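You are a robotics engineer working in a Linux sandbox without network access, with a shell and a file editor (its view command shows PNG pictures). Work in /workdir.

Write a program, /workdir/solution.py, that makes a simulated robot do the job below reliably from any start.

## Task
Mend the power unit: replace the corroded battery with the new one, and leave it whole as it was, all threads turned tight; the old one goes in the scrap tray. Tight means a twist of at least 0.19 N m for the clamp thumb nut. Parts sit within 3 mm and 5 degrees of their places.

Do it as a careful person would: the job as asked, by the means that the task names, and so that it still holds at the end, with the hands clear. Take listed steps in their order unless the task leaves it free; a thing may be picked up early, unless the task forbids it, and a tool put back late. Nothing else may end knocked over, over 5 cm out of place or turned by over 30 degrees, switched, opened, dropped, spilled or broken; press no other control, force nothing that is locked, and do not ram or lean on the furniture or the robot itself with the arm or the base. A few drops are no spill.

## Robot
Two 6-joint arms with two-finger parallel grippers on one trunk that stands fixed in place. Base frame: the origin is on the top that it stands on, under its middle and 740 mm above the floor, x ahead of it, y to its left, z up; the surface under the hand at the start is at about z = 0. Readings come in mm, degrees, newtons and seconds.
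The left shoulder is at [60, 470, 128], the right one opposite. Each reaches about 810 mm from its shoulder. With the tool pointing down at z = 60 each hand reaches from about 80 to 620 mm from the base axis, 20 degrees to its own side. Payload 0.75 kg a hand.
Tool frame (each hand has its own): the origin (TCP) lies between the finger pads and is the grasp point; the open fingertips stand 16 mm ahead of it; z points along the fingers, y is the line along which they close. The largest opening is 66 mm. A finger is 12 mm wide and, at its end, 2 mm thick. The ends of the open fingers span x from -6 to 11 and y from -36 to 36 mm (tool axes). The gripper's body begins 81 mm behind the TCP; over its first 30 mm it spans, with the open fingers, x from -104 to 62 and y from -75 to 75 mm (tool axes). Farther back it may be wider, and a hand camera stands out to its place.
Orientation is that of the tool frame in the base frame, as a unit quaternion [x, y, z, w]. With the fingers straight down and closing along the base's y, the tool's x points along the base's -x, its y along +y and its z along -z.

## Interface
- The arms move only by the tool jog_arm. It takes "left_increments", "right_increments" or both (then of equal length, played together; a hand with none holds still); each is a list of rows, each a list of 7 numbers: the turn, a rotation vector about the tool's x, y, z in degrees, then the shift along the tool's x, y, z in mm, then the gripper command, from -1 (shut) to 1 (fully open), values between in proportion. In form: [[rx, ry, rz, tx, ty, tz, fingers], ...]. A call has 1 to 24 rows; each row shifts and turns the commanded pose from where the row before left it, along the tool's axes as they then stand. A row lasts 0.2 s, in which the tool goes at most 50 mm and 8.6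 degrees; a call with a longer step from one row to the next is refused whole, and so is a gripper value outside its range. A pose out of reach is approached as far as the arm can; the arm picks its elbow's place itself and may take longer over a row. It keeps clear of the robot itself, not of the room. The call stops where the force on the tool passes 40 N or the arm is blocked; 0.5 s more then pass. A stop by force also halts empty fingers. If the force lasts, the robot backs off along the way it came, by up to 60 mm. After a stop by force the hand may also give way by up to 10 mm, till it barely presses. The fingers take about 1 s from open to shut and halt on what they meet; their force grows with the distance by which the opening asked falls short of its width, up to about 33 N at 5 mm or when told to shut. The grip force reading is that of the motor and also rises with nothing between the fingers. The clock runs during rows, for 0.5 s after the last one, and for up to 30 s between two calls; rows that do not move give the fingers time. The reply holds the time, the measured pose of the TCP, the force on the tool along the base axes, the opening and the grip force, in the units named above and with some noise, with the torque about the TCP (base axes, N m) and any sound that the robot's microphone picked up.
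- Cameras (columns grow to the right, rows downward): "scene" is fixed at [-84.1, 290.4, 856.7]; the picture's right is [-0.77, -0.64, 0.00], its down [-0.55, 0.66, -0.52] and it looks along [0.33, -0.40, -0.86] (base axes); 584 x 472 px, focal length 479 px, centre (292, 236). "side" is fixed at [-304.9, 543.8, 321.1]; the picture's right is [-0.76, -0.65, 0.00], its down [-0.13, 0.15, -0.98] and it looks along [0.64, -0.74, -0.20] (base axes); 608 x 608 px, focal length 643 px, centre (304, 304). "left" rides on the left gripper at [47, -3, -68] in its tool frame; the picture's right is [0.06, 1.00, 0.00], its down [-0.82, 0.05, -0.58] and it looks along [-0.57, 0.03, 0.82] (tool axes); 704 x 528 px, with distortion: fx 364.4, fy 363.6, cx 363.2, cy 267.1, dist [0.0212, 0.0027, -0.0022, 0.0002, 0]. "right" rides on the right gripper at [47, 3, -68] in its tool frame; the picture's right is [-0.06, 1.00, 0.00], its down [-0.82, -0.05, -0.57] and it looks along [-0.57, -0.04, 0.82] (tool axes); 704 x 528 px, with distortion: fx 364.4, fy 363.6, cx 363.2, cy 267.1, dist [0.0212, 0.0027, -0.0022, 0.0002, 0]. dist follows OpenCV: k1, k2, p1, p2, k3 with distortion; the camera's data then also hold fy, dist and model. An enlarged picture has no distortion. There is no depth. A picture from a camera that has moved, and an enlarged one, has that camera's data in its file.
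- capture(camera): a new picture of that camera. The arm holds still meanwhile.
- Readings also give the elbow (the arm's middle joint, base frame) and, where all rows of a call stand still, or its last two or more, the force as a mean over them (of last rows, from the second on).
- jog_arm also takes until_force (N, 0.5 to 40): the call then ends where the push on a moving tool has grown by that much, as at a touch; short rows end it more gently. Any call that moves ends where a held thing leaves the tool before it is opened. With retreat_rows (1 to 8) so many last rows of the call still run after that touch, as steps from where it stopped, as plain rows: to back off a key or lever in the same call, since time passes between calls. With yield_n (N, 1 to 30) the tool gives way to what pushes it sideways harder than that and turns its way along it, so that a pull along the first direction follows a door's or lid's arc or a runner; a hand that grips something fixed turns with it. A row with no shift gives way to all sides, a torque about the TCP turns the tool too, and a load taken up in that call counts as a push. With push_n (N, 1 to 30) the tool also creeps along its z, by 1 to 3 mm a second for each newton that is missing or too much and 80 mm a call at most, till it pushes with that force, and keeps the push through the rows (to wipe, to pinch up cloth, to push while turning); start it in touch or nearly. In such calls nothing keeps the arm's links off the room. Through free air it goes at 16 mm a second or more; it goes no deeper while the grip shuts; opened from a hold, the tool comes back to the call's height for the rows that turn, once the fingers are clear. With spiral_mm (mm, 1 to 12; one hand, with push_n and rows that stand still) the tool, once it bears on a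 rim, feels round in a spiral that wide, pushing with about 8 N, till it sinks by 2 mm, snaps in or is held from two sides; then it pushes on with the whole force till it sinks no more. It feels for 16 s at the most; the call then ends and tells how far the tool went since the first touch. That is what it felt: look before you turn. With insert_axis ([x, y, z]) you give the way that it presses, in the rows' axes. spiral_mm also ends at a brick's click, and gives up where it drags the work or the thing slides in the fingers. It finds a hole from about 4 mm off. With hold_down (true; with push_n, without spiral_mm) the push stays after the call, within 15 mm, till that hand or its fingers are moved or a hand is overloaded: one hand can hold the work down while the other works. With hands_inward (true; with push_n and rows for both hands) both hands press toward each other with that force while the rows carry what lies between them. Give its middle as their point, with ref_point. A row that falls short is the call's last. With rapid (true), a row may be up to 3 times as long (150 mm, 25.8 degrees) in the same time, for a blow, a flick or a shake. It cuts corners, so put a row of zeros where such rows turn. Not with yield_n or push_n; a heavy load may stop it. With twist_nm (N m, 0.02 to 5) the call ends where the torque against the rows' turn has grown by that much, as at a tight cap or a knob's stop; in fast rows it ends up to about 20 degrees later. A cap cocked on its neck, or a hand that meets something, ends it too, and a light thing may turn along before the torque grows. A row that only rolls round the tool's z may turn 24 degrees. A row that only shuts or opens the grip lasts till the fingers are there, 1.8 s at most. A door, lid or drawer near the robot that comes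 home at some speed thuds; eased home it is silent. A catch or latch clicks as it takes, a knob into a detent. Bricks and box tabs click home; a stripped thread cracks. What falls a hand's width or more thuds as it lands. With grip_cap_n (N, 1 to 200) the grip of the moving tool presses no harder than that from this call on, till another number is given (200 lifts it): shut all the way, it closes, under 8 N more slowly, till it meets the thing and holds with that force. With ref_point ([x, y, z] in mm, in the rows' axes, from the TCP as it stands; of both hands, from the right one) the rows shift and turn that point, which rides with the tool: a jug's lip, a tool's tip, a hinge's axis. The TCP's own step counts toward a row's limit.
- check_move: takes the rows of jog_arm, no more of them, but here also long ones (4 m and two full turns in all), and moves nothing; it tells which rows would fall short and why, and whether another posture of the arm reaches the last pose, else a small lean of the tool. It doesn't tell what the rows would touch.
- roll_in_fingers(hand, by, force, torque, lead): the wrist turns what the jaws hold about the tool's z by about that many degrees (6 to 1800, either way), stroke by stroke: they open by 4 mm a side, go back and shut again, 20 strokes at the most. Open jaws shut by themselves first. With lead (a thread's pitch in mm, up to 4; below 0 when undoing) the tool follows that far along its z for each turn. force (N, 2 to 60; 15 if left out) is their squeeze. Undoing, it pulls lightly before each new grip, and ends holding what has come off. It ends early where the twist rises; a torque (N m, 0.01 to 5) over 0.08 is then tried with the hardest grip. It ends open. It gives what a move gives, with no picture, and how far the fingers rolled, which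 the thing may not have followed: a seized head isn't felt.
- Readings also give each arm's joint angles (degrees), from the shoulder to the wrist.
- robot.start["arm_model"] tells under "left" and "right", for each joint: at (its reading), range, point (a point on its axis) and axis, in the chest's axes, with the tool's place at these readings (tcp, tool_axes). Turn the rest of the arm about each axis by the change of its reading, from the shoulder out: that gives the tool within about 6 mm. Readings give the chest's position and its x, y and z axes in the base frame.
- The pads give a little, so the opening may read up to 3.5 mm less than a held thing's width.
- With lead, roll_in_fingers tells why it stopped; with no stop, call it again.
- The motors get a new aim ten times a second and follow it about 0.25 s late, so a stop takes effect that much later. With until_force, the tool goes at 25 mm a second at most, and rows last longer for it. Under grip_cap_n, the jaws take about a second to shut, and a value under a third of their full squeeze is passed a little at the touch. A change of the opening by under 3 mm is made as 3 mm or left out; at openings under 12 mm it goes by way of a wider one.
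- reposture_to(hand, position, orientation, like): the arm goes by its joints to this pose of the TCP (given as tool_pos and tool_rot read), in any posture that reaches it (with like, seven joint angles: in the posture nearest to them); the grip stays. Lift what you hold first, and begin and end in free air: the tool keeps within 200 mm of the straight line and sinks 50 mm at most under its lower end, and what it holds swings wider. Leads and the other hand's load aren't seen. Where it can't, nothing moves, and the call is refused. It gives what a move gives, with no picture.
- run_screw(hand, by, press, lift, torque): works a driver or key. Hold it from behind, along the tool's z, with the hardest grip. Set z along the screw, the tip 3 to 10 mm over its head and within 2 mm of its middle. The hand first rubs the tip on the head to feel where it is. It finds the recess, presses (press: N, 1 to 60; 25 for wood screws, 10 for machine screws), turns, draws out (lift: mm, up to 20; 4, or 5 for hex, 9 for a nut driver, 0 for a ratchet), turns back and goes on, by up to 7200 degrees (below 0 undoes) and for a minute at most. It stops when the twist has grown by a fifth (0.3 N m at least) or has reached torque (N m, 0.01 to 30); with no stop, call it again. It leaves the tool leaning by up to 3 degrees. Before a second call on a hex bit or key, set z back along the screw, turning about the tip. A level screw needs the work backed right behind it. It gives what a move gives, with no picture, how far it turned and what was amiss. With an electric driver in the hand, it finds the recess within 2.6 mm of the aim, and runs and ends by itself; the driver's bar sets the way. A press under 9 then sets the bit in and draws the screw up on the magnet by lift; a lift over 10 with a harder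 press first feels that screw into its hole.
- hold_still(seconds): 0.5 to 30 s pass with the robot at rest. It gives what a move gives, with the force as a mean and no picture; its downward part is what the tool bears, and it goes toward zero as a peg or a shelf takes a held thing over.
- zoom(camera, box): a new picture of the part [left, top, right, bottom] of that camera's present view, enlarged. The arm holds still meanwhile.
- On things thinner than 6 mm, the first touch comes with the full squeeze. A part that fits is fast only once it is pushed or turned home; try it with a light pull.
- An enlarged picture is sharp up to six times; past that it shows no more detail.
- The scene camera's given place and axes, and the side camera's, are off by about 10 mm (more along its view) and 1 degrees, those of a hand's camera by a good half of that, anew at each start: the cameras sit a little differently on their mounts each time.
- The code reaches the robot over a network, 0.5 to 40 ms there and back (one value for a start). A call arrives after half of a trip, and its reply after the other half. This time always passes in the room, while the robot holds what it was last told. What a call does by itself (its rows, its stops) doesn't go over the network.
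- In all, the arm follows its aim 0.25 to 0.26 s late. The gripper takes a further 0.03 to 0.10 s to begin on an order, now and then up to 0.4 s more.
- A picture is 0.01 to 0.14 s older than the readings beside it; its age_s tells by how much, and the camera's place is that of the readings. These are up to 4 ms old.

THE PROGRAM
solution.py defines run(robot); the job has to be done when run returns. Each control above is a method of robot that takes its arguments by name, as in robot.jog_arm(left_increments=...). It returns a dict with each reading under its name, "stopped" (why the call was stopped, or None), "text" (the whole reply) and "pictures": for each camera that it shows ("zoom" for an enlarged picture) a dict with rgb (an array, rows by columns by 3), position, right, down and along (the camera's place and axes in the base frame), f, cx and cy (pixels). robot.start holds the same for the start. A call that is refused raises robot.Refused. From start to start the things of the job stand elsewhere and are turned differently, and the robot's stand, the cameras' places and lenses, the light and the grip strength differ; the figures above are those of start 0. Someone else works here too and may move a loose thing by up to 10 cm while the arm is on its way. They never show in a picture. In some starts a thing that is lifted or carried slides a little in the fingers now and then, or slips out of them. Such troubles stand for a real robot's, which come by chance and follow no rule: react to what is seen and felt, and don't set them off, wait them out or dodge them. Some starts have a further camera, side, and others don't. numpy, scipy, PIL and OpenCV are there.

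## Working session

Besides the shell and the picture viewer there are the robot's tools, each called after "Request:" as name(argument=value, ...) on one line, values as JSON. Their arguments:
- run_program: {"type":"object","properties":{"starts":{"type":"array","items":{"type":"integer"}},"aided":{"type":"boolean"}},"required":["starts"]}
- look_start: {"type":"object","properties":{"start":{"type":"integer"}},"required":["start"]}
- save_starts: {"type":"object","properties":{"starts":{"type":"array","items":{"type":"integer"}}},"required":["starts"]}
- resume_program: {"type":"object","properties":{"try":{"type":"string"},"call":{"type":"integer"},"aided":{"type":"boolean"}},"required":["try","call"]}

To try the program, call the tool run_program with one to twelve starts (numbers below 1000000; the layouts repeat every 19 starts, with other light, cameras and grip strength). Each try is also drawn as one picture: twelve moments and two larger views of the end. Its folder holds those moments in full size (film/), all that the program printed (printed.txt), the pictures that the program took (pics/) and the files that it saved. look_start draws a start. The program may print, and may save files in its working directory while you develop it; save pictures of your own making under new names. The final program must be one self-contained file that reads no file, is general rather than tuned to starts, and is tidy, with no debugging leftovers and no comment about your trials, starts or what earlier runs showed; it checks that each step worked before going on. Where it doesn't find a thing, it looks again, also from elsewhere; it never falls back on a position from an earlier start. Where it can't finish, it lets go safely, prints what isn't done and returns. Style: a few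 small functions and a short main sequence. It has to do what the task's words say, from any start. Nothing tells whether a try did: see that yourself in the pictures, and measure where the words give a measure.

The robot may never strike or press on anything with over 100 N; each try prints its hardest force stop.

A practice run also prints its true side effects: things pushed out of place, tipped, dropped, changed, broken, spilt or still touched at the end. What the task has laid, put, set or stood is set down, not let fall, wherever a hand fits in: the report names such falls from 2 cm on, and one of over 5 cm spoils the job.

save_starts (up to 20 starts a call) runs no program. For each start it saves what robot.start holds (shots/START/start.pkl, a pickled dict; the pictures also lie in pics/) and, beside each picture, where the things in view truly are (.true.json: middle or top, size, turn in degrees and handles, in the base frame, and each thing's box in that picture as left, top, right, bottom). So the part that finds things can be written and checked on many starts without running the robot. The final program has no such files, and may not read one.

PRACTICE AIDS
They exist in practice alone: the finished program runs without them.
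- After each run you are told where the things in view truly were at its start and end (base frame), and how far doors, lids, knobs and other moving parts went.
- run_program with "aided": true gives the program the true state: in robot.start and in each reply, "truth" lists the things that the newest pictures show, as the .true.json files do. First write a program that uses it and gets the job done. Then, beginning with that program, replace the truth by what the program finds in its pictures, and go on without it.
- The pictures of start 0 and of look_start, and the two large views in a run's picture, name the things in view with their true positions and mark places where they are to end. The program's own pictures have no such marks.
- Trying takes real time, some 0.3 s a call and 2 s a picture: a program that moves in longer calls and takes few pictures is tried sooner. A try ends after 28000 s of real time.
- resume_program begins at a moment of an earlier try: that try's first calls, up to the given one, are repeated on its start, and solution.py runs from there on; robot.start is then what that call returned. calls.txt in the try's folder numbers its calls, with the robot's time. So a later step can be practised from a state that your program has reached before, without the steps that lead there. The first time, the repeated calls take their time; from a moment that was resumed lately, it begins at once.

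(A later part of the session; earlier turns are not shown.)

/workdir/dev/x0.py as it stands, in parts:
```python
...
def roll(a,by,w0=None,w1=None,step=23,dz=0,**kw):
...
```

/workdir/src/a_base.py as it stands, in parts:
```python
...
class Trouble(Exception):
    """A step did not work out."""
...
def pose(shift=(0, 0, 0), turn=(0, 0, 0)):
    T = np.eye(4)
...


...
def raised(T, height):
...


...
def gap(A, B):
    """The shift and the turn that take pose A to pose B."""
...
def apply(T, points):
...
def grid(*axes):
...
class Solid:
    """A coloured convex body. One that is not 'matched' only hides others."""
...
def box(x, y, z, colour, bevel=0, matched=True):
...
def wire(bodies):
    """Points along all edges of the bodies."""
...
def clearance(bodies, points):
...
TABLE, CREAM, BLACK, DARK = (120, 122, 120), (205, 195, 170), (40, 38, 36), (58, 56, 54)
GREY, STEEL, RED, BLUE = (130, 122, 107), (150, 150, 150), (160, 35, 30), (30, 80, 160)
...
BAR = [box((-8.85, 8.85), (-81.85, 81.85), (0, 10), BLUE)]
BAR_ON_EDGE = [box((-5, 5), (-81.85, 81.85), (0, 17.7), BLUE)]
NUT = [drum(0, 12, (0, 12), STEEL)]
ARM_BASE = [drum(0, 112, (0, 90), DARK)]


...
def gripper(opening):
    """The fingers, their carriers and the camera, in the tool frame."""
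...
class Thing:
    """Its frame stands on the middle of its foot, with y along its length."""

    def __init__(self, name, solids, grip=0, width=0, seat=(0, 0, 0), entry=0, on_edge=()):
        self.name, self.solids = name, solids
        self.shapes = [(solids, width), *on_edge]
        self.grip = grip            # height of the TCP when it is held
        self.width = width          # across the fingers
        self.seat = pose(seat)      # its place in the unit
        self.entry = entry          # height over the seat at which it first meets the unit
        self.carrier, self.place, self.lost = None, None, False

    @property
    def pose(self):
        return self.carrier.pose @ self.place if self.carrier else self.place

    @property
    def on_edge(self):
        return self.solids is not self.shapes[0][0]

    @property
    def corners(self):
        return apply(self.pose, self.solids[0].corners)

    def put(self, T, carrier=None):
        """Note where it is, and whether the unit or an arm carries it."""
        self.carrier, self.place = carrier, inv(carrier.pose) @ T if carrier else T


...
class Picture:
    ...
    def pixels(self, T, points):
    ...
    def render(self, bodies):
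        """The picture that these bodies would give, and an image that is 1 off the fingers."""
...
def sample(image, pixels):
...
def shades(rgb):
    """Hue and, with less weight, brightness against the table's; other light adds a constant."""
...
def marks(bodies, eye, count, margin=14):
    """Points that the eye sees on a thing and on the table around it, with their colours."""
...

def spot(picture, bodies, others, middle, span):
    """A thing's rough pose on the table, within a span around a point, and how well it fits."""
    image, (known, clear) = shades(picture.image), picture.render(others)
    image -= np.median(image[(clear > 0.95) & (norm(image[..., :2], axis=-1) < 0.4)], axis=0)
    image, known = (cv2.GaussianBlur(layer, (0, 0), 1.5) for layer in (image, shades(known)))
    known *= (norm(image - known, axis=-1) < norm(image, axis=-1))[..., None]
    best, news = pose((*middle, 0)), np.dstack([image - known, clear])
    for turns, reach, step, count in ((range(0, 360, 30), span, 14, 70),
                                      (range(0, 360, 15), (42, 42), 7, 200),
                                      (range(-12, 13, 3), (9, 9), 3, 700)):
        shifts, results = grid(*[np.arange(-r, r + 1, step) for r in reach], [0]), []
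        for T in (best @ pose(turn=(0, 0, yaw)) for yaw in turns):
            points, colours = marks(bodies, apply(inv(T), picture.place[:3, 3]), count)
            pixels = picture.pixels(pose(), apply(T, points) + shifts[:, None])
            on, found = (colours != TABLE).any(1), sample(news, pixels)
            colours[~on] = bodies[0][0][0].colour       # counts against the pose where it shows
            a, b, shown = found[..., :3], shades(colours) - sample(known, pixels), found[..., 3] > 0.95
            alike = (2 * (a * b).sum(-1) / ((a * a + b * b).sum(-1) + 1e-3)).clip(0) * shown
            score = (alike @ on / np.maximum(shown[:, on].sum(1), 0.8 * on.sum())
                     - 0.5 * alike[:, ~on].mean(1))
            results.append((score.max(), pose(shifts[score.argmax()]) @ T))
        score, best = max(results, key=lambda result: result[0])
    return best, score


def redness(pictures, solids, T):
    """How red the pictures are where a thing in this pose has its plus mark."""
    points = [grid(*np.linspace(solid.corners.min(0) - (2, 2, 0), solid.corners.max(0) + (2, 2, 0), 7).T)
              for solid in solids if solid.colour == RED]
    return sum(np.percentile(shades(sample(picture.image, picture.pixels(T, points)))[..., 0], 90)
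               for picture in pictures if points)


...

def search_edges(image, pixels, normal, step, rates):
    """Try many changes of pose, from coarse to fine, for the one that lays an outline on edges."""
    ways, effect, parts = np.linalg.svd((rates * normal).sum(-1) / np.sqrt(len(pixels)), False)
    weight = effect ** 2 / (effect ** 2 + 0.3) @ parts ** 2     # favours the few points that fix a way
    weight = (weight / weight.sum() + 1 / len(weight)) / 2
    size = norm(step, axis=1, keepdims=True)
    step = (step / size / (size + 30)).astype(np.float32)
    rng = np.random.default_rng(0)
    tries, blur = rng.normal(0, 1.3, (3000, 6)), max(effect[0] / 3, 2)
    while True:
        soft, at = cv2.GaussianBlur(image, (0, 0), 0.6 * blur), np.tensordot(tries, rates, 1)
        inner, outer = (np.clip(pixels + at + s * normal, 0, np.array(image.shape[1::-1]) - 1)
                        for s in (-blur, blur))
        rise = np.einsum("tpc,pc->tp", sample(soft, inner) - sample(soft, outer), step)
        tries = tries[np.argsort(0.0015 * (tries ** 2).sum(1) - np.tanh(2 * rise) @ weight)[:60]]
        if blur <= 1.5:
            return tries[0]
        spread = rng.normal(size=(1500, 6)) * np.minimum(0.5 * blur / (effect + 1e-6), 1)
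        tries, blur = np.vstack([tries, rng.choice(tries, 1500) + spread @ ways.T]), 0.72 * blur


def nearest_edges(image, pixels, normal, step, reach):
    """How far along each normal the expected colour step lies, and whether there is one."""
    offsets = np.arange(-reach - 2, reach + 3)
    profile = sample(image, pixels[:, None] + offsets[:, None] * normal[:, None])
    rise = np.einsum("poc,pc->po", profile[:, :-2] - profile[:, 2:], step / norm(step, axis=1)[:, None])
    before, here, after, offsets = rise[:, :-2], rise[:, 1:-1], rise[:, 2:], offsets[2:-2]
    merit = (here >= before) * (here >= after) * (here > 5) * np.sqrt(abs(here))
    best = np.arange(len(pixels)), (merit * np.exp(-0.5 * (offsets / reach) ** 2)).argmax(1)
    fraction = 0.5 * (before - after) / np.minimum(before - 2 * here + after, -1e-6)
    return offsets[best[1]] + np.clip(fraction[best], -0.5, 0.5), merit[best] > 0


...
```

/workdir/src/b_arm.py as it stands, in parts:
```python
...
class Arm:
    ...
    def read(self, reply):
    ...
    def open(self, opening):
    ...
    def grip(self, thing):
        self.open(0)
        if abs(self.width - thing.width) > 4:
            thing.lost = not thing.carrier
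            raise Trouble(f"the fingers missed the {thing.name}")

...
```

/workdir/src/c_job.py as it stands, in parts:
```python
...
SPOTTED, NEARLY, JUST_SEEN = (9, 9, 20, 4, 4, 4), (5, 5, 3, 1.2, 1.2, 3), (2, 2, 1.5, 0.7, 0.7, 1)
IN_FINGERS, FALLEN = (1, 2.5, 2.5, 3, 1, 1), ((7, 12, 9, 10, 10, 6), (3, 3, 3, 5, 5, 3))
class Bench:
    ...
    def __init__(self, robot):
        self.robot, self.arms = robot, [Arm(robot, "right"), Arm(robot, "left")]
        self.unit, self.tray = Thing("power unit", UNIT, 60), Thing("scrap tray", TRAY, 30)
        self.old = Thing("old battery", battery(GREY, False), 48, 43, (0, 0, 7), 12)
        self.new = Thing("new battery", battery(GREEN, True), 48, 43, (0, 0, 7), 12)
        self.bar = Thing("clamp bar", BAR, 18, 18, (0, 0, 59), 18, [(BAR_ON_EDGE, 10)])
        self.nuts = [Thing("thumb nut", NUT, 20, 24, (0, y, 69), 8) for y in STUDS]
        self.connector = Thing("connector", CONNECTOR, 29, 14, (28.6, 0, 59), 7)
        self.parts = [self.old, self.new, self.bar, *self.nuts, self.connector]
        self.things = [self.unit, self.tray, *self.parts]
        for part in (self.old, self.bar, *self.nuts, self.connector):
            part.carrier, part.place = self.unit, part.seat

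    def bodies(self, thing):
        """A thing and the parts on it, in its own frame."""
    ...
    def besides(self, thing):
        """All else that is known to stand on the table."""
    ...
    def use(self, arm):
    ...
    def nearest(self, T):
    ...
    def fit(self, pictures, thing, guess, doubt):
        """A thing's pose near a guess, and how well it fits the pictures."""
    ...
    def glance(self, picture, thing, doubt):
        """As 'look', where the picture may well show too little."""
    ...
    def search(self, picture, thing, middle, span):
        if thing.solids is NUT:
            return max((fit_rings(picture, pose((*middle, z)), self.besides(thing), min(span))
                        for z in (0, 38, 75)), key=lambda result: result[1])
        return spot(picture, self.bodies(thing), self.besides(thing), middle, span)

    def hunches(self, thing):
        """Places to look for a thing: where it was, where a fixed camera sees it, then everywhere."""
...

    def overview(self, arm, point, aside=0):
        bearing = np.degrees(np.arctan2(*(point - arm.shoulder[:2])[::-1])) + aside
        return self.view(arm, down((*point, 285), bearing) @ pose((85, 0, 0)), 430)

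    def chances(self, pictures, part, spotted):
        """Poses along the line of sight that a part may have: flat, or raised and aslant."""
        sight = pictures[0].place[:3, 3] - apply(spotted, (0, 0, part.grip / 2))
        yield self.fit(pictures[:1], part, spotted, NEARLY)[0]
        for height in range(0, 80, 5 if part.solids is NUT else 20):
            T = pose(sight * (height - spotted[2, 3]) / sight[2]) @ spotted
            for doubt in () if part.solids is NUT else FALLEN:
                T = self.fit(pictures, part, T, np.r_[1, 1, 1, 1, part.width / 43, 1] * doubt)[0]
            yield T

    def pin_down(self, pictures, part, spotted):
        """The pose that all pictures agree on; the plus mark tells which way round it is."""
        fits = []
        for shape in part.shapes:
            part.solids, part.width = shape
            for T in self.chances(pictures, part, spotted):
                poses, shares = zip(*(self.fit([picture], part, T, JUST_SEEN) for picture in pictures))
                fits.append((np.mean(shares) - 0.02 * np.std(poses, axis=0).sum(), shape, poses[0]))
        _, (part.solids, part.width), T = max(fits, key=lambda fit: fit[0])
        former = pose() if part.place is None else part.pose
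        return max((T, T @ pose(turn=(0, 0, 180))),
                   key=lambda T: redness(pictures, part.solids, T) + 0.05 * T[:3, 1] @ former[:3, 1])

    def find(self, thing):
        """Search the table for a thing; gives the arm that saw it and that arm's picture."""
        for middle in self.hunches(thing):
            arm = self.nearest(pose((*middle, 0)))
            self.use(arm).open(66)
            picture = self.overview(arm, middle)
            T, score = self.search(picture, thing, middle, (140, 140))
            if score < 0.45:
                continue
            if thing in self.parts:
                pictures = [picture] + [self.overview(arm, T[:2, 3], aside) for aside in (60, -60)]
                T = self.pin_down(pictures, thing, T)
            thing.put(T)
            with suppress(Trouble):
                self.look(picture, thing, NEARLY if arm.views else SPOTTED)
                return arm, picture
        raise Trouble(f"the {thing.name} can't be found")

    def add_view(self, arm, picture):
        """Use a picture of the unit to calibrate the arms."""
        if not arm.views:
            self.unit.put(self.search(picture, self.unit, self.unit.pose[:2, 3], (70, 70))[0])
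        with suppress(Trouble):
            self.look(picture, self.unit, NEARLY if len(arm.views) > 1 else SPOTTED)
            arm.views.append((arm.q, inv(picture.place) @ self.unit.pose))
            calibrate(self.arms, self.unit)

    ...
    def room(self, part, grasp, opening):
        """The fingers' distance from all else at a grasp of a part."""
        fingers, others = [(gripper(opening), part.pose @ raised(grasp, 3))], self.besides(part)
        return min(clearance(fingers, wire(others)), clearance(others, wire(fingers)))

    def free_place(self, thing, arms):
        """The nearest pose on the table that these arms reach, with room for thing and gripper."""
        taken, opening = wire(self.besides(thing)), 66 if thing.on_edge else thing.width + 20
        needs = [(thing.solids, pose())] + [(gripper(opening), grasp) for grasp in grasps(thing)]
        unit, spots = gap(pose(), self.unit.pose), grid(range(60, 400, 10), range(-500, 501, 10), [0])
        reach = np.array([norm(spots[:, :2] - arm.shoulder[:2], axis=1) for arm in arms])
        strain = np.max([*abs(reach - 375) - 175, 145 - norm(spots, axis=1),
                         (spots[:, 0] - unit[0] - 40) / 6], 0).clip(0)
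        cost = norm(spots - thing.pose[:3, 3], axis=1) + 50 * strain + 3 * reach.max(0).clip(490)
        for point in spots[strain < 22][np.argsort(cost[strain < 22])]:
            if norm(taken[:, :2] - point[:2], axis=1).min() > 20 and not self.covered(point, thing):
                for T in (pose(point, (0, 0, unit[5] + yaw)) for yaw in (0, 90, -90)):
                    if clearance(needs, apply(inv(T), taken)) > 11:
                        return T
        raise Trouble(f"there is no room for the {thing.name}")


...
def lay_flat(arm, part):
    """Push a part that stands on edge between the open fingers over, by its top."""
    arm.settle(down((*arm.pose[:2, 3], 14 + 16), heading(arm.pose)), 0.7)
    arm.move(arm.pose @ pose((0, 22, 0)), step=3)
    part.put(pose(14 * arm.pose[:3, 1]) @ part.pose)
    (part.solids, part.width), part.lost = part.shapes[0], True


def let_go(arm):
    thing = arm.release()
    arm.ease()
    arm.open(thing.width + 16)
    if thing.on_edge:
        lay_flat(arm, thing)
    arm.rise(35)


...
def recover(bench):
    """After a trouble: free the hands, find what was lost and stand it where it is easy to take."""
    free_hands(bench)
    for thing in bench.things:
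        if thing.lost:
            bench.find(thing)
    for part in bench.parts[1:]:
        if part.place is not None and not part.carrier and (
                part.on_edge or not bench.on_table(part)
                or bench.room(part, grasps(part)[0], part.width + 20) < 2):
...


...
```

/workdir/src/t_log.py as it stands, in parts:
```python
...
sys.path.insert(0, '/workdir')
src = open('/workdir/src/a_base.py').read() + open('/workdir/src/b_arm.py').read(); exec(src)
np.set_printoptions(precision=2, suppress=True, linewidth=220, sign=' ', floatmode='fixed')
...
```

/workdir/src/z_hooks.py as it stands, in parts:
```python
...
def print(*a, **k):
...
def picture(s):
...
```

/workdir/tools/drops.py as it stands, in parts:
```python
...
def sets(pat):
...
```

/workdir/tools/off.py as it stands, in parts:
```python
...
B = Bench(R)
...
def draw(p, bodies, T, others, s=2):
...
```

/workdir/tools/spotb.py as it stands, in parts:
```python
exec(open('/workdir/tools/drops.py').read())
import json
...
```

View /tmp/a.png

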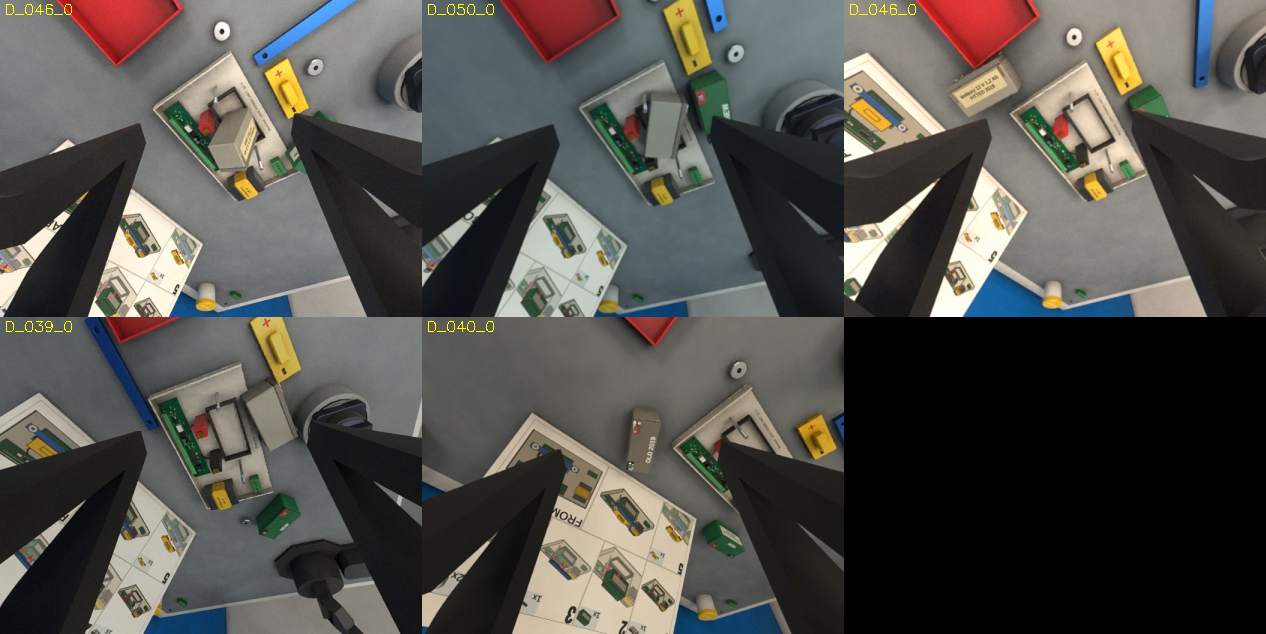

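```bash
cd /workdir; cp -r src src_bak7; python3 - <<'E'
import re
a=open('src/a_base.py').read(); c=open('src/c_job.py').read()
def sub(s,x,y):
    assert s.count(x)==1,(s.count(x),x); return s.replace(x,y)
a=sub(a,'''BAR_ON_EDGE = [box((-5, 5), (-81.85, 81.85), (0, 17.7), BLUE)]
''','''BAR_ON_EDGE = [box((-5, 5), (-81.85, 81.85), (0, 17.7), BLUE)]
OLD_ON_SIDE = [box((-26, 26), (-48.35, 48.35), (0, 42.7), GREY)]
OLD_ON_END = [box((-21.35, 21.35), (-26, 26), (0, 96.7), GREY)]
''')
a=sub(a,'''    def __init__(self, name, solids, grip=0, width=0, seat=(0, 0, 0), entry=0, on_edge=()):
        self.name, self.solids = name, solids
        self.shapes = [(solids, width), *on_edge]
        self.grip = grip            # height of the TCP when it is held
        self.width = width          # across the fingers
''','''    def __init__(self, name, solids, grip=0, width=0, seat=(0, 0, 0), entry=0, toppled=()):
        self.name, self.solids = name, solids
        self.grip = grip            # height of the TCP when it is held
        self.width = width          # across the fingers
        self.shapes = [(solids, grip, width), *toppled]
''')
a=sub(a,'''    @property
    def on_edge(self):
        return self.solids is not self.shapes[0][0]

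''','')
a=sub(a,'''    def put(self, T, carrier=None):''','''    def take_shape(self, shape):
        self.solids, self.grip, self.width = shape

    def put(self, T, carrier=None):''')
c=sub(c,'''48, 43, (0, 0, 7), 12)
        self.new''','''48, 43, (0, 0, 7), 12,
                         [(OLD_ON_SIDE, 38, 52), (OLD_ON_END, 88, 43)])
        self.new''')
c=sub(c,'[(BAR_ON_EDGE, 10)]','[(BAR_ON_EDGE, 18, 10)]')
c=sub(c,'''            part.solids, part.width = shape
            for T in self.chances(pictures, part, spotted):
''','''            part.take_shape(shape)
            for T in self.chances(pictures, part, spotted):
''')
c=sub(c,'''        _, (part.solids, part.width), T = max(fits, key=lambda fit: fit[0])
        former = pose() if part.place is None else part.pose
        return max((T, T @ pose(turn=(0, 0, 180))),
                   key=lambda T: redness(pictures, part.solids, T) + 0.05 * T[:3, 1] @ former[:3, 1])
''','''        score, shape, T = max(fits, key=lambda fit: fit[0])
        part.take_shape(shape)
        former = pose() if part.place is None else part.pose
        return max((T, T @ pose(turn=(0, 0, 180))), key=lambda T: (
            redness(pictures, part.solids, T) + 0.05 * T[:3, 1] @ former[:3, 1])), score
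''')
c=sub(c,'''        sight = pictures[0].place[:3, 3] - apply(spotted, (0, 0, part.grip / 2))
''','''        if len(part.shapes) > 1:
            spotted = self.search(pictures[0], part, spotted[:2, 3], (42, 42))[0]
        sight = pictures[0].place[:3, 3] - apply(spotted, (0, 0, part.grip / 2))
''')
c=c.replace('66 if thing.on_edge else','66 if thing.solids is BAR_ON_EDGE else').replace('if thing.on_edge:','if thing.solids is BAR_ON_EDGE:').replace('part.on_edge or','part.solids is BAR_ON_EDGE or')
c=sub(c,'''    (part.solids, part.width), part.lost = part.shapes[0], True
''','''    part.take_shape(part.shapes[0])
    part.lost = True
''')
open('src/a_base.py','w').write(a); open('src/c_job.py','w').write(c)
E
cat > /tmp/d7.py <<'E'
exec(open('/workdir/tools/drops.py').read())
if len(sys.argv)>3: exec(open(sys.argv[3]).read())
seen={}; ims=[]
for name,ps,t,tr in sets(sys.argv[1]):
    if sys.argv[2] not in t.name: continue
    key=name.split()[0]; seen[key]=seen.get(key,0)+1
    if seen[key]>int(os.environ.get('N',2)): continue
    t0=time.time(); t.take_shape(t.shapes[0])
    T,score=B.search(ps[0],t,t.pose[:2,3],(140,140))
    G,m=B.pin_down(ps,t,T); t.put(G)
    qs=[B.fit([p],t,G,JUST_SEEN)[1] for p in ps]
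    c=np.vstack([s.corners for s in t.solids]); mid=np.array([0,0,c[:,2].max()/2])
    x=min(tr,key=lambda x:norm(x[0]-apply(G,mid))) if tr else (np.zeros(3),0,-1)
    print(f'{name:16s} s{score:.2f} m{m:.2f}',np.array(qs)*10,'err',apply(G,mid)-x[0],'tilt',round(np.degrees(np.arccos(G[2,2]))),x[2],'z',round(G[2,3]),'shape',[s[0] is t.solids for s in t.shapes].index(True), round(time.time()-t0))
    if t.solids is not NUT:
      try:
        im=draw(ps[0],B.bodies(t),G,B.besides(t),1); u,v=np.clip(ps[0].pixels(G,mid).astype(int),110,(594,418)); im=im[v-110:v+110,u-110:u+110].copy(); cv2.putText(im,name[-12:],(2,12),0,.45,(0,255,255)); ims.append(im)
      except Exception: pass
    t.take_shape(t.shapes[0])
if ims:
    ims+=[ims[0]*0]*(-len(ims)%6); cv2.imwrite('/tmp/a.png',np.vstack([np.hstack(ims[i:i+6]) for i in range(0,len(ims),6)]))
E
python3 /tmp/d7.py '0[67][1-9]*' old
```

```text
start10 old      s0.66 m0.52 [4.8 4.5 6.6] err [-4.   2.3 -1.5] tilt 2 0 z -1 shape 0 7
start11 old      s0.57 m0.80 [9.8 9.8 6.7] err [ 3.8 -2.2 -3.7] tilt 0 0 z 1 shape 0 7
start15 old      s0.57 m0.58 [6.1 7.1 5.6] err [ 0.1 -1.  -0.8] tilt 7 7 z 12 shape 0 7
start3 old       s0.59 m0.28 [3.1 3.7 2.3] err [-0.4 -0.8  2.4] tilt 19 23 z 20 shape 0 7
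start7 old       s0.62 m0.47 [4.5 6.4 3.2] err [-2.3  0.4 -0.5] tilt 0 0 z 0 shape 0 7
start1 046       s0.55 m0.33 [3.  3.3 4.4] err [-11.6 -41.6  -5.9] tilt 1 90 z 6 shape 2 5
start1 048       s0.54 m0.35 [2.7 2.4 6.3] err [-39.2 -73.8   6.6] tilt 7 90 z 19 shape 2 6
start12 039      s0.52 m0.30 [3.8 2.5 2.7] err [-64.1 -14.7  -9.7] tilt 11 0 z 4 shape 1 6
start12 041      s0.51 m0.35 [2.1 4.8 4.5] err [  2.9 -71.9 -31.6] tilt 3 0 z -18 shape 1 5
start16 040      s0.73 m0.27 [2.6 1.9 4.4] err [ 2.5 -0.2 -0.1] tilt 0 0 z 0 shape 0 6
start16 042      s0.75 m0.22 [1.1 1.  4.3] err [ 3.3  0.7 -4.2] tilt 6 0 z -4 shape 0 6
start2 050       s0.45 m0.29 [3.  2.1 4.3] err [ -6.1 -29.6 -10.6] tilt 13 90 z 10 shape 1 6
start2 052       s0.58 m0.26 [0.  2.4 5.7] err [ 39.1 -54.  -17.6] tilt 15 90 z 3 shape 1 6
start4 046       s0.66 m0.34 [4.  3.8 2.5] err [ 106.4 -155.9  -21. ] tilt 7 0 z -13 shape 0 5
start4 048       s0.55 m0.27 [1.3 4.4 3.1] err [ 43.  -71.6  12.5] tilt 1 0 z 20 shape 0 5
```

View /tmp/a.png

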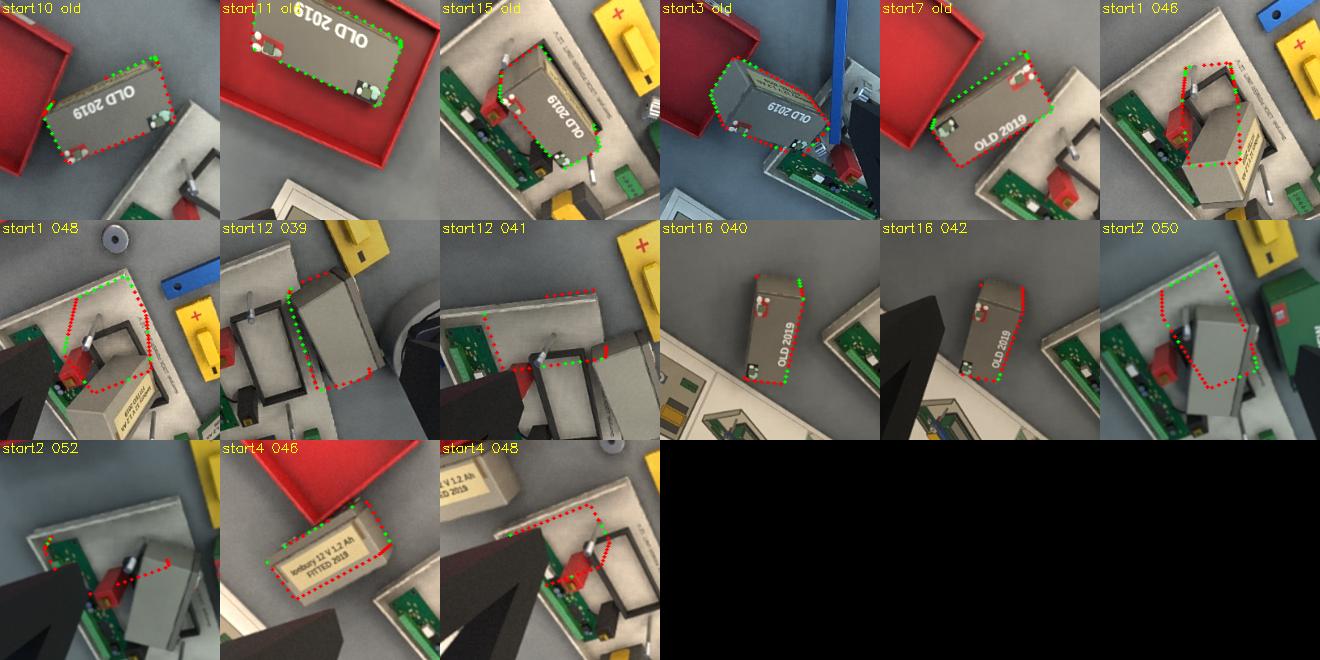

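```bash
cd /workdir; python3 - <<'E'
a=open('src/a_base.py').read()
def sub(s,x,y):
    assert s.count(x)==1,(s.count(x),x); return s.replace(x,y)
a=sub(a,'''def search_edges(image''','''def contrast(change, step):
    """Changes of colour, along the expected steps; where one is faint, any change counts."""
    size = norm(step, axis=-1)
    along = np.einsum("tpc,pc->tp", change, np.float32(step / size[:, None]))
    along[:, size < 25] = norm(change[:, size < 25], axis=-1)
    return along


def search_edges(image''')
a=sub(a,'''    size = norm(step, axis=1, keepdims=True)
    step = (step / size / (size + 30)).astype(np.float32)
    rng = np.random.default_rng(0)
''','''    rng, gain = np.random.default_rng(0), np.float32(2 / (norm(step, axis=1) + 30))
''')
a=sub(a,'''        rise = np.einsum("tpc,pc->tp", sample(soft, inner) - sample(soft, outer), step)
        tries = tries[np.argsort(0.0015 * (tries ** 2).sum(1) - np.tanh(2 * rise) @ weight)[:60]]
''','''        rise = np.tanh(gain * contrast(sample(soft, inner) - sample(soft, outer), step))
        tries = tries[np.argsort(0.0015 * (tries ** 2).sum(1) - rise @ weight)[:60]]
''')
a=sub(a,'''    profile = sample(image, pixels[:, None] + offsets[:, None] * normal[:, None])
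    rise = np.einsum("poc,pc->po", profile[:, :-2] - profile[:, 2:], step / norm(step, axis=1)[:, None])
''','''    profile = sample(image, pixels + offsets[:, None, None] * normal)
    rise = contrast(profile[:-2] - profile[2:], step).T
''')
open('src/a_base.py','w').write(a)
E
python3 /tmp/d7.py '0[67][1-9]*' old
```

```text
start10 old      s0.66 m0.72 [7.3 7.  7.9] err [-4.3  2.3 -0.2] tilt 1 0 z 0 shape 0 8
start11 old      s0.57 m0.80 [9.8 9.8 6.7] err [ 3.8 -2.2 -3.7] tilt 0 0 z 1 shape 0 7
start15 old      s0.57 m0.58 [6.1 7.1 5.6] err [ 0.1 -1.  -0.8] tilt 7 7 z 12 shape 0 7
start3 old       s0.59 m0.76 [7.7 7.  8.7] err [-1.2 -0.5 -1.1] tilt 23 23 z 18 shape 0 8
start7 old       s0.62 m0.76 [8.3 7.1 8.5] err [-2.8  0.3 -1.5] tilt 0 0 z -1 shape 0 8
start1 046       s0.55 m0.32 [4.2 4.  2.5] err [ -6.3 -41.3 -11.7] tilt 8 90 z 0 shape 2 6
start1 048       s0.54 m0.49 [4.6 5.6 5.9] err [ -5.1 -80.9   3.4] tilt 6 90 z 36 shape 0 6
start12 039      s0.52 m0.67 [6.7 7.2 6.3] err [-64.4 -13.  -11.5] tilt 10 0 z -4 shape 0 6
start12 041      s0.51 m0.60 [5.5 6.  7.5] err [  1.7 -78.  -18.3] tilt 10 0 z -10 shape 0 6
start16 040      s0.73 m0.54 [4.8 7.4 6.6] err [ 3.1  0.4 -2.9] tilt 2 0 z -2 shape 0 7
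start16 042      s0.75 m0.62 [8.  6.8 5.9] err [ 2.9  1.8 -2.2] tilt 0 0 z -2 shape 0 7
start2 050       s0.45 m0.27 [5.7 1.5 3.1] err [-17.9 -11.4  52.9] tilt 8 90 z 67 shape 0 6
start2 052       s0.58 m0.44 [4.2 3.4 6.2] err [ 15.4 -56.9 -34.8] tilt 9 90 z -15 shape 1 6
start4 046       s0.66 m0.78 [7.7 8.1 8.5] err [ 105.  -153.6  -17.1] tilt 0 0 z -3 shape 1 6
start4 048       s0.55 m0.60 [6.2 3.4 7.6] err [  6.3 -71.9 -33.8] tilt 1 0 z -20 shape 1 6
```

View /tmp/a.png

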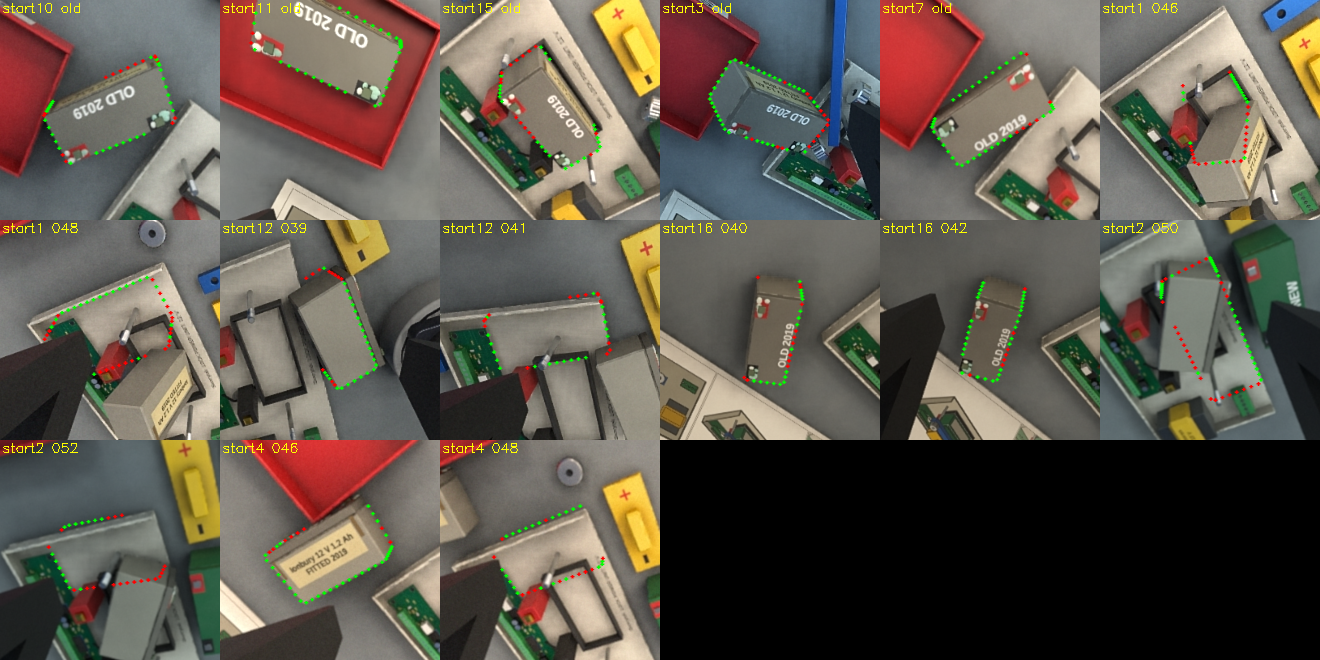

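```bash
cd /workdir; python3 - <<'E'
a=open('src/a_base.py').read(); c=open('src/c_job.py').read()
def sub(s,x,y):
    assert s.count(x)==1,(s.count(x),x); return s.replace(x,y)
i,j=a.index('def spot('),a.index('def redness(')
a=a[:i]+'''def matcher(picture, bodies, others):
    """A function that rates poses of a thing by the colours that all else does not explain."""
    image, (known, clear) = shades(picture.image), picture.render(others)
    image -= np.median(image[(clear > 0.95) & (norm(image[..., :2], axis=-1) < 0.4)], axis=0)
    image, known = (cv2.GaussianBlur(layer, (0, 0), 1.5) for layer in (image, shades(known)))
    known *= (norm(image - known, axis=-1) < norm(image, axis=-1))[..., None]
    news = np.dstack([image - known, clear])

    def rate(T, shifts, count):
        points, colours = marks(bodies, apply(inv(T), picture.place[:3, 3]), count)
        pixels = picture.pixels(pose(), apply(T, points) + shifts[:, None])
        on, found = (colours != TABLE).any(1), sample(news, pixels)
        colours[~on] = bodies[0][0][0].colour       # counts against the pose where it shows
        a, b, shown = found[..., :3], shades(colours) - sample(known, pixels), found[..., 3] > 0.95
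        alike = (2 * (a * b).sum(-1) / ((a * a + b * b).sum(-1) + 1e-3)).clip(0) * shown
        return (alike @ on / np.maximum(shown[:, on].sum(1), 0.8 * on.sum())
                - 0.5 * alike[:, ~on].mean(1))
    return rate


def spot(pictures, bodies, others, middle, span, heights=(0,)):
    """A thing's rough upright pose within a span around a point, and how well it fits."""
    best, matchers = pose((*middle, 0)), [matcher(picture, bodies, others) for picture in pictures]
    for turns, reach, step, count in ((range(0, 360, 30), span, 14, 70),
                                      (range(0, 360, 15), (42, 42), 7, 200),
                                      (range(-12, 13, 3), (9, 9), 3, 700)):
        shifts = grid(*[np.arange(-r, r + 1, step) for r in reach], heights - best[2, 3])
        poses = [best @ pose(turn=(0, 0, yaw)) for yaw in turns]
        scores = np.mean([[rate(T, shifts, count) for T in poses] for rate in matchers], axis=0)
        turn, shift = np.unravel_index(scores.argmax(), scores.shape)
        best = pose(shifts[shift]) @ poses[turn]
    return best, scores.max()


'''+a[j:]
c=sub(c,'return spot(picture, self','return spot([picture], self')
c=sub(c,'''        if len(part.shapes) > 1:
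            spotted = self.search(pictures[0], part, spotted[:2, 3], (42, 42))[0]
''','''        if part is self.old:
            spotted, sc = spot(pictures, self.bodies(part), self.besides(part), spotted[:2, 3], (70, 70), np.arange(0, 50, 10))
            print('    ', gap(pose(), spotted), round(sc, 2))
''')
open('src/a_base.py','w').write(a); open('src/c_job.py','w').write(c)
s=open('/tmp/d7.py').read()
s=s.replace("    T,score=B.search(","    U=B.unit.pose; t.carrier=None; keep=t.place; t.place=None; B.glance(ps[0],B.unit,SPOTTED); t.place=keep; print('  unit moved',gap(U,B.unit.pose))\n    T,score=B.search(")
open('/tmp/d7.py','w').write(s)
E
N=1 python3 /tmp/d7.py '071*' old
```

```text
  unit moved [0.1 1.6 1.  0.1 0.1 0.5]
     [285.9 -93.9  40.    0.    0.  -42. ] 0.42
     [280.9 -97.9  20.    0.    0.  132. ] 0.42
     [281.9 -94.9   0.    0.    0.  -57. ] 0.47
start1 046       s0.54 m0.27 [4.  2.3 2.3] err [ -5.8 -10.8   7.7] tilt 4 90 z 46 shape 1 14
  unit moved [ 0.5  4.1 -1.7 -1.1 -0.1 -0.2]
     [ 90.5 -46.1   0.    0.    0.    9. ] 0.58
     [  90.5  -42.1    0.    -0.    -0.  -171. ] 0.6
     [ 94.5 -57.1   0.    0.    0.   15. ] 0.5
start12 039      s0.52 m0.66 [6.7 7.  6.2] err [-64.5 -13.2 -11.3] tilt 9 0 z -3 shape 0 15
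  unit moved [-0.4  0.4  0.2 -0.  -0.1 -0.3]
     [ 337.4 -129.8    0.     0.     0.   -51. ] 0.7
     [ 337.4 -126.8    0.     0.     0.   -51. ] 0.66
     [ 323.4 -143.8    0.     0.     0.   129. ] 0.52
start16 040      s0.73 m0.54 [4.8 7.4 6.6] err [ 3.1  0.4 -2.9] tilt 2 0 z -2 shape 0 15
  unit moved [ 0.5  0.5 -0.3 -0.3  0.2 -0.1]
     [ 191.8 -101.7   20.     0.     0.   -27. ] 0.49
     [191.8 -97.7  20.    0.    0.  153. ] 0.51
     [188.8 -90.7   0.    0.    0.  -54. ] 0.44
start2 050       s0.45 m0.54 [5.3 4.8 6.3] err [ 1.8 -1.7 -1.4] tilt 2 90 z 18 shape 1 14
  unit moved [-1.1  2.5 -0.8  0.2 -0.1  0.2]
     [ 362.3 -183.7    0.     0.     0.    81. ] 0.61
     [ 362.3 -183.7    0.     0.     0.    84. ] 0.66
     [ 349.3 -180.7    0.    -0.    -0.   -93. ] 0.56
start4 046       s0.66 m0.78 [7.5 9.  8.5] err [ 105.  -153.6  -17.3] tilt 0 0 z -4 shape 1 14
```

View /tmp/a.png

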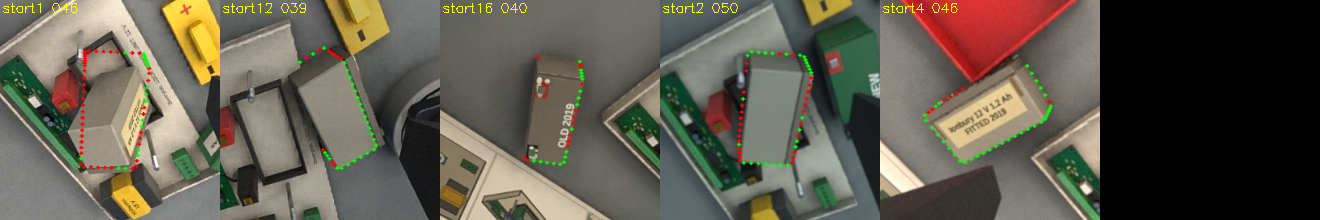

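```bash
cd /workdir; python3 - <<'E'
a=open('src/a_base.py').read(); b=open('src/b_arm.py').read(); c=open('src/c_job.py').read()
def sub(s,x,y):
    assert s.count(x)==1,(s.count(x),x); return s.replace(x,y)
i,j=c.index('    def chances('),c.index('    def pin_down(')
c=c[:i]+'''    def chances(self, pictures, part, spotted):
        """Poses that a spotted part may have: flat, or higher on the line of sight and aslant."""
        sight = pictures[0].place[:3, 3] - apply(spotted, (0, 0, part.grip / 2))
        line = [pose(sight * (z - spotted[2, 3]) / sight[2]) @ spotted for z in range(0, 80, 5)]
        yield self.fit(pictures[:1], part, spotted, NEARLY)[0]
        if part.solids is NUT:
            yield from line
            return
        agreed, _ = spot(pictures, self.bodies(part), self.besides(part), spotted[:2, 3],
                         (70, 70), np.arange(0, 50, 10))
        for T in (agreed, *line[::4]):
            for doubt in FALLEN:
                T = self.fit(pictures, part, T, np.r_[1, 1, 1, 1, part.width / 43, 1] * doubt)[0]
            yield T

'''+c[j:]
c=sub(c,'''                fits.append((np.mean(shares) - 0.02 * np.std(poses, axis=0).sum(), shape, poses[0]))
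''','''                sunk = max(-5 - apply(T, part.solids[0].corners)[:, 2].min(), 0)
                flaws = np.std(poses, axis=0).sum() + sunk
                fits.append((np.mean(shares) - 0.02 * flaws, shape, poses[0]))
''')
b=sub(b,'''        if abs(self.width - thing.width) > 4:
''','''        if not thing.width - 4 < self.width < max(shape[2] for shape in thing.shapes) + 4:
''')
open('src/a_base.py','w').write(a); open('src/b_arm.py','w').write(b); open('src/c_job.py','w').write(c)
E
cat > /tmp/d8.py <<'E'
exec(open('/workdir/tools/drops.py').read())
seen={}
for name,ps,t,tr in sets(sys.argv[1]):
    key=name.split()[0],t.name; seen[key]=seen.get(key,0)+1
    if seen[key]>(1 if 'nut' not in t.name else 6) and '071' in sys.argv[1] or not tr: continue
    t.take_shape(t.shapes[0])
    T,score=B.search(ps[0],t,t.pose[:2,3],(140,140))
    if score<.45: print(t.name[:3],name,'spot %.2f'%score); continue
    G,m=B.pin_down(ps,t,T); t.put(G)
    q=B.fit(ps[:1],t,G,NEARLY)[1]
    c=np.vstack([s.corners for s in t.solids]); mid=np.array([0,0,c[:,2].max()/2])
    x=min(tr,key=lambda x:norm(x[0]-apply(G,mid)))
    print(t.name[:3],name.replace('start',''),f's{score:.2f} m{m:.2f} q{q:.2f} e{norm(apply(G,mid)-x[0]):.0f} t{round(np.degrees(np.arccos(G[2,2])))}/{x[2]} z{G[2,3]:.0f}',[s[0] is t.solids for s in t.shapes].index(True) or '')
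    t.take_shape(t.shapes[0])
E
export OMP_NUM_THREADS=1 OPENBLAS_NUM_THREADS=1; (python3 /tmp/d8.py '06[89]*' > /tmp/o1.txt 2>&1 &  python3 /tmp/d8.py '071*' > /tmp/o2.txt 2>&1; wait); cat /tmp/o1.txt /tmp/o2.txt | sort -k1,1 -k5,5 | awk '{k=$1; $1=""; o[k]=o[k] " |" $0} END {for (k in o) print k, o[k]}' | sed 's/0\././g'
```

```text
con  | 1 conn s.83 m.33 q1.00 e11 t4/0 z-0 | 2 028 s.81 m.59 q.48 e2 t2/6 z68 | 2 CONN s.76 m.70 q.75 e1 t1/0 z59 | 10 024 s.91 m.74 q1.00 e4 t0/0 z-2 | 4 095 s.76 m.74 q1.00 e73 t0/0 z-1
new  | 1 fetch s.60 m.63 q.72 e2 t0/0 z0 | 16 014 s.67 m.64 q.62 e7 t1/0 z-0 | 10 014 s.65 m.69 q.55 e3 t0/0 z-1 | 6 NEW s.69 m.75 q.90 e2 t19/20 z18 | 1 014 s.76 m.77 q.76 e2 t0/0 z-1 | 4 014 s.68 m.77 q.81 e0 t0/0 z1 | 7 014 s.66 m.77 q.96 e4 t0/0 z-0 | 12 014 s.56 m.78 q.95 e2 t0/0 z1 | 15 014 s.77 m.80 q.89 e14 t1/0 z-0 | 2 014 s.72 m.80 q.85 e4 t0/0 z-1
thu  | start7 037 spot .32 | start11 nut1 spot .35 | start10 032 spot .37 | start11 nut0 spot .37 | start10 036 spot .38 | start7 030 spot .39 | start10 041 spot .40 | start7 049 spot .40 | start15 041 spot .41 | start15 nut1 spot .41 | start1 nut0 spot .42 | start10 nut1 spot .42 | start7 046 spot .42 | 7 040 s.46 m.23 q.45 e123 t0/0 z45 | 15 031 s.71 m.64 q.67 e3 t0/0 z75 | 0 NUT1 s.69 m.66 q.63 e2 t0/0 z75 | 3 nut0 s.65 m.67 q.65 e2 t0/0 z25 | 10 nut0 s.68 m.68 q.66 e4 t0/0 z75 | 7 nut0 s.67 m.68 q.67 e2 t0/0 z75 | 1 nut1 s.65 m.69 q.73 e1 t0/20 z75 | 3 nut1 s.70 m.72 q.71 e1 t0/0 z75 | 15 nut0 s.73 m.75 q.73 e2 t0/180 z0 | 16 026 s.88 m.75 q.88 e4 t0/0 z0 | 12 023 s.91 m.82 q.91 e2 t0/176 z0 | 2 NUT1 s.82 m.87 q.82 e1 t0/180 z0 | 7 043 s.94 m.88 q.94 e3 t0/0 z0
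old  | 1 046 s.55 m.34 q.36 e36 t5/90 z4 1 | 2 050 s.45 m.53 q.49 e3 t2/90 z18 1 | 16 040 s.73 m.54 q.57 e4 t2/0 z-2 | 15 old s.57 m.58 q.63 e1 t7/7 z12 | 12 039 s.52 m.61 q.67 e67 t9/0 z-4 | 10 old s.66 m.72 q.83 e5 t1/0 z0 | 7 old s.62 m.73 q.36 e3 t1/0 z-1 | 3 old s.59 m.76 q.77 e2 t23/23 z18 | 4 046 s.66 m.77 q.78 e187 t0/0 z-3 1 | 11 old s.57 m.82 q.98 e6 t1/0 z1
cla  | 0 BAR s.83 m.68 q.91 e1 t5/0 z59 | 11 bar s.89 m.73 q.71 e5 t0/0 z1 | 1 bar s.80 m.83 q.85 e6 t1/0 z-2 | 3 bar s.88 m.84 q.86 e1 t4/0 z59 | 2 BAR s.89 m.85 q.77 e2 t0/180 z-0 | 1 036 s.84 m.86 q.94 e3 t1/0 z57 | 12 033 s.90 m.87 q1.00 e190 t0/0 z-0 | 4 bar s.90 m.90 q.93 e3 t4/0 z-1 | 15 071 s.89 m.93 q1.00 e2 t1/0 z-0 | 4 040 s.85 m.94 q1.00 e129 t3/1 z-1
```

```bash
cd /workdir; cat > /tmp/d9.py <<'E'
exec(open('/workdir/tools/drops.py').read())
ims=[]
for pat,want in [('06[89]_start1','conn'),('06[89]_start7','old')]:
  for name,ps,t,tr in sets(pat):
    if want not in name: continue
    t.take_shape(t.shapes[0])
    T,score=B.search(ps[0],t,t.pose[:2,3],(140,140))
    G,m=B.pin_down(ps,t,T); t.put(G)
    for p in ps:
        H,q=B.fit([p],t,G,JUST_SEEN); print(name,round(q,2),gap(G,H), round(B.fit([p],t,G,NEARLY)[1],2))
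        im=draw(p,B.bodies(t),G,B.besides(t),1); u,v=np.clip(p.pixels(G,np.zeros(3)).astype(int),110,(594,418)); ims.append(im[v-110:v+110,u-110:u+110].copy())
cv2.imwrite('/tmp/a.png',np.hstack(ims))
E
python3 /tmp/d9.py
```

```text
start1 conn 1.0 [-0.  0. -0. -0.  0. -0.] 1.0
start1 conn 0 [0. 0. 0. 0. 0. 0.] 0
start1 conn 0 [0. 0. 0. 0. 0. 0.] 0Traceback (most recent call last):
  File "/tmp/d9.py", line 11, in <module>
    im=draw(p,B.bodies(t),G,B.besides(t),1); u,v=np.clip(p.pixels(G,np.zeros(3)).astype(int),110,(594,418)); ims.append(im[v-110:v+110,u-110:u+110].copy())
  File "<string>", line 19, in draw
  File "<string>", line 384, in nearest_edges
  File "<string>", line 252, in sample
cv2.error: OpenCV(4.12.0) /io/opencv/modules/imgproc/src/imgwarp.cpp:1703: error: (-215:Assertion failed) !_map1.empty() in function 'remap'
```

View /tmp/a.png

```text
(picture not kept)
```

```bash
cd /workdir; python3 - <<'E'
a=open('src/a_base.py').read(); b=open('src/b_arm.py').read(); c=open('src/c_job.py').read()
def sub(s,x,y):
    assert s.count(x)==1,(s.count(x),x); return s.replace(x,y)
i,j=c.index('    def find('),c.index('    def add_view(')
c=c[:i]+'''    def find(self, thing):
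        """Search the table for a thing; gives the arm that saw it and that arm's picture."""
        for count, middle in enumerate(self.hunches(thing)):
            arm, sides = self.nearest(pose((*middle, 0))), np.roll((0, 60, -60), count)
            self.use(arm).open(66)
            thing.take_shape(thing.shapes[0])
            picture = self.overview(arm, middle, sides[0])
            T, score = self.search(picture, thing, middle, (140, 140))
            if score > 0.45 and thing in self.parts:
                pictures = [picture] + [self.overview(arm, T[:2, 3], side) for side in sides[1:]]
                T, score = self.pin_down(pictures, thing, T)
            elif score > 0.45:
                T, score = self.fit([picture], thing, T, NEARLY if arm.views else SPOTTED)
            if score > 0.45:
                thing.put(T)
                thing.lost = False
                return arm, picture
        raise Trouble(f"the {thing.name} can't be found")

'''+c[j:]
c=sub(c,'def overview(self, arm, point, aside=0):','def overview(self, arm, point, aside):')
c=sub(c,'''        """The fingers' distance from all else at a grasp of a part."""
        fingers, others = [(gripper(opening), part.pose @ raised(grasp, 3))], self.besides(part)
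        return min(clearance(fingers, wire(others)), clearance(others, wire(fingers)))
''','''        """How far all else is from the fingers, and from the gap between them, at a grasp."""
        solids, others = gripper(opening), self.besides(part)
        solids.append(Solid([*solids[1].corners, *solids[3].corners], BLACK))
        fingers = [(solids, part.pose @ raised(grasp, 3))]
        return min(clearance(fingers, wire(others)), clearance(others, wire(fingers)))
''')
open('src/a_base.py','w').write(a); open('src/b_arm.py','w').write(b); open('src/c_job.py','w').write(c)
E
cat > /tmp/d10.py <<'E'
exec(open('/workdir/tools/drops.py').read())
ims=[]; seen=set()
for pat in ('06[89]*','071*'):
  for name,ps,t,tr in sets(pat):
    if 'nut' not in t.name: continue
    T,score=B.search(ps[0],t,t.pose[:2,3],(140,140))
    others=[n.pose[:3,3] for n in B.nuts if n is not t]
    tr=[x for x in tr if norm(x[0][:2]-others[0][:2])>15]
    if score>.45 or not tr: continue
    x=tr[0]; key=(name.split()[0],)+tuple((x[0]//10).astype(int))
    if key in seen: continue
    seen.add(key)
    print(name,apply(inv(B.unit.pose),x[0]),x[2],[round(B.search(p,t,t.pose[:2,3],(140,140))[1],2) for p in ps])
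    col=[]
    for p in ps:
        u,v=np.clip(p.pixels(pose(),x[0]).astype(int),40,(664,488)); col.append(cv2.resize(p.raw[v-40:v+40,u-40:u+40,::-1],None,fx=2,fy=2,interpolation=cv2.INTER_CUBIC))
    ims.append(np.vstack(col))
cv2.imwrite('/tmp/a.png',np.hstack(ims))
E
python3 /tmp/d10.py
```

```text
start1 nut0 [  42.6 -168.6   11.4] 90 [np.float32(0.42), np.float32(0.31), np.float32(0.36)]Traceback (most recent call last):
  File "/tmp/d10.py", line 7, in <module>
    others=[n.pose[:3,3] for n in B.nuts if n is not t]
            ~~~~~~^^^^^^
TypeError: 'NoneType' object is not subscriptable
```

View /tmp/a.png

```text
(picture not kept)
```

```bash
cd /workdir; sed -i 's/if n is not t\]/if n is not t and n.place is not None]+[np.zeros(3)]/; s/\[round(B.search(p,t,t.pose\[:2,3\],(140,140))\[1\],2) for p in ps\]/np.array([B.search(p,t,t.pose[:2,3],(140,140))[1]*10 for p in ps])/' /tmp/d10.py; rm /tmp/a.png; python3 /tmp/d10.py
```

```text
start1 nut0 [  42.6 -168.6   11.4] 90 [4.2 3.1 3.6]
start10 nut1 [-38.8  98.3  19.6] 90 [4.2 3.8 4. ]
start11 nut0 [-221.3   64.9   12.4] 90 [3.7 3.7 3.5]
start11 nut1 [ 2.2 74.7 81.9] 42 [3.5 3.4 4.8]
start15 nut1 [-77.1  63.6  11.5] 90 [4.1 3.7 4.1]
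start10 032 [-17.8  69.1  13.5] 0 [3.7 5.  7.1]
start10 036 [ -42.1 -130.3    6.7] 0 [3.8 5.  6.8]
start15 041 [ -51.6 -126.8    5.8] 0 [4.1 5.  7.3]
start7 030 [-91.  -75.4   6. ] 0 [3.9 9.  8.6]
start7 037 [-91.6  58.   12.4] 90 [3.2 9.  3.1]
```

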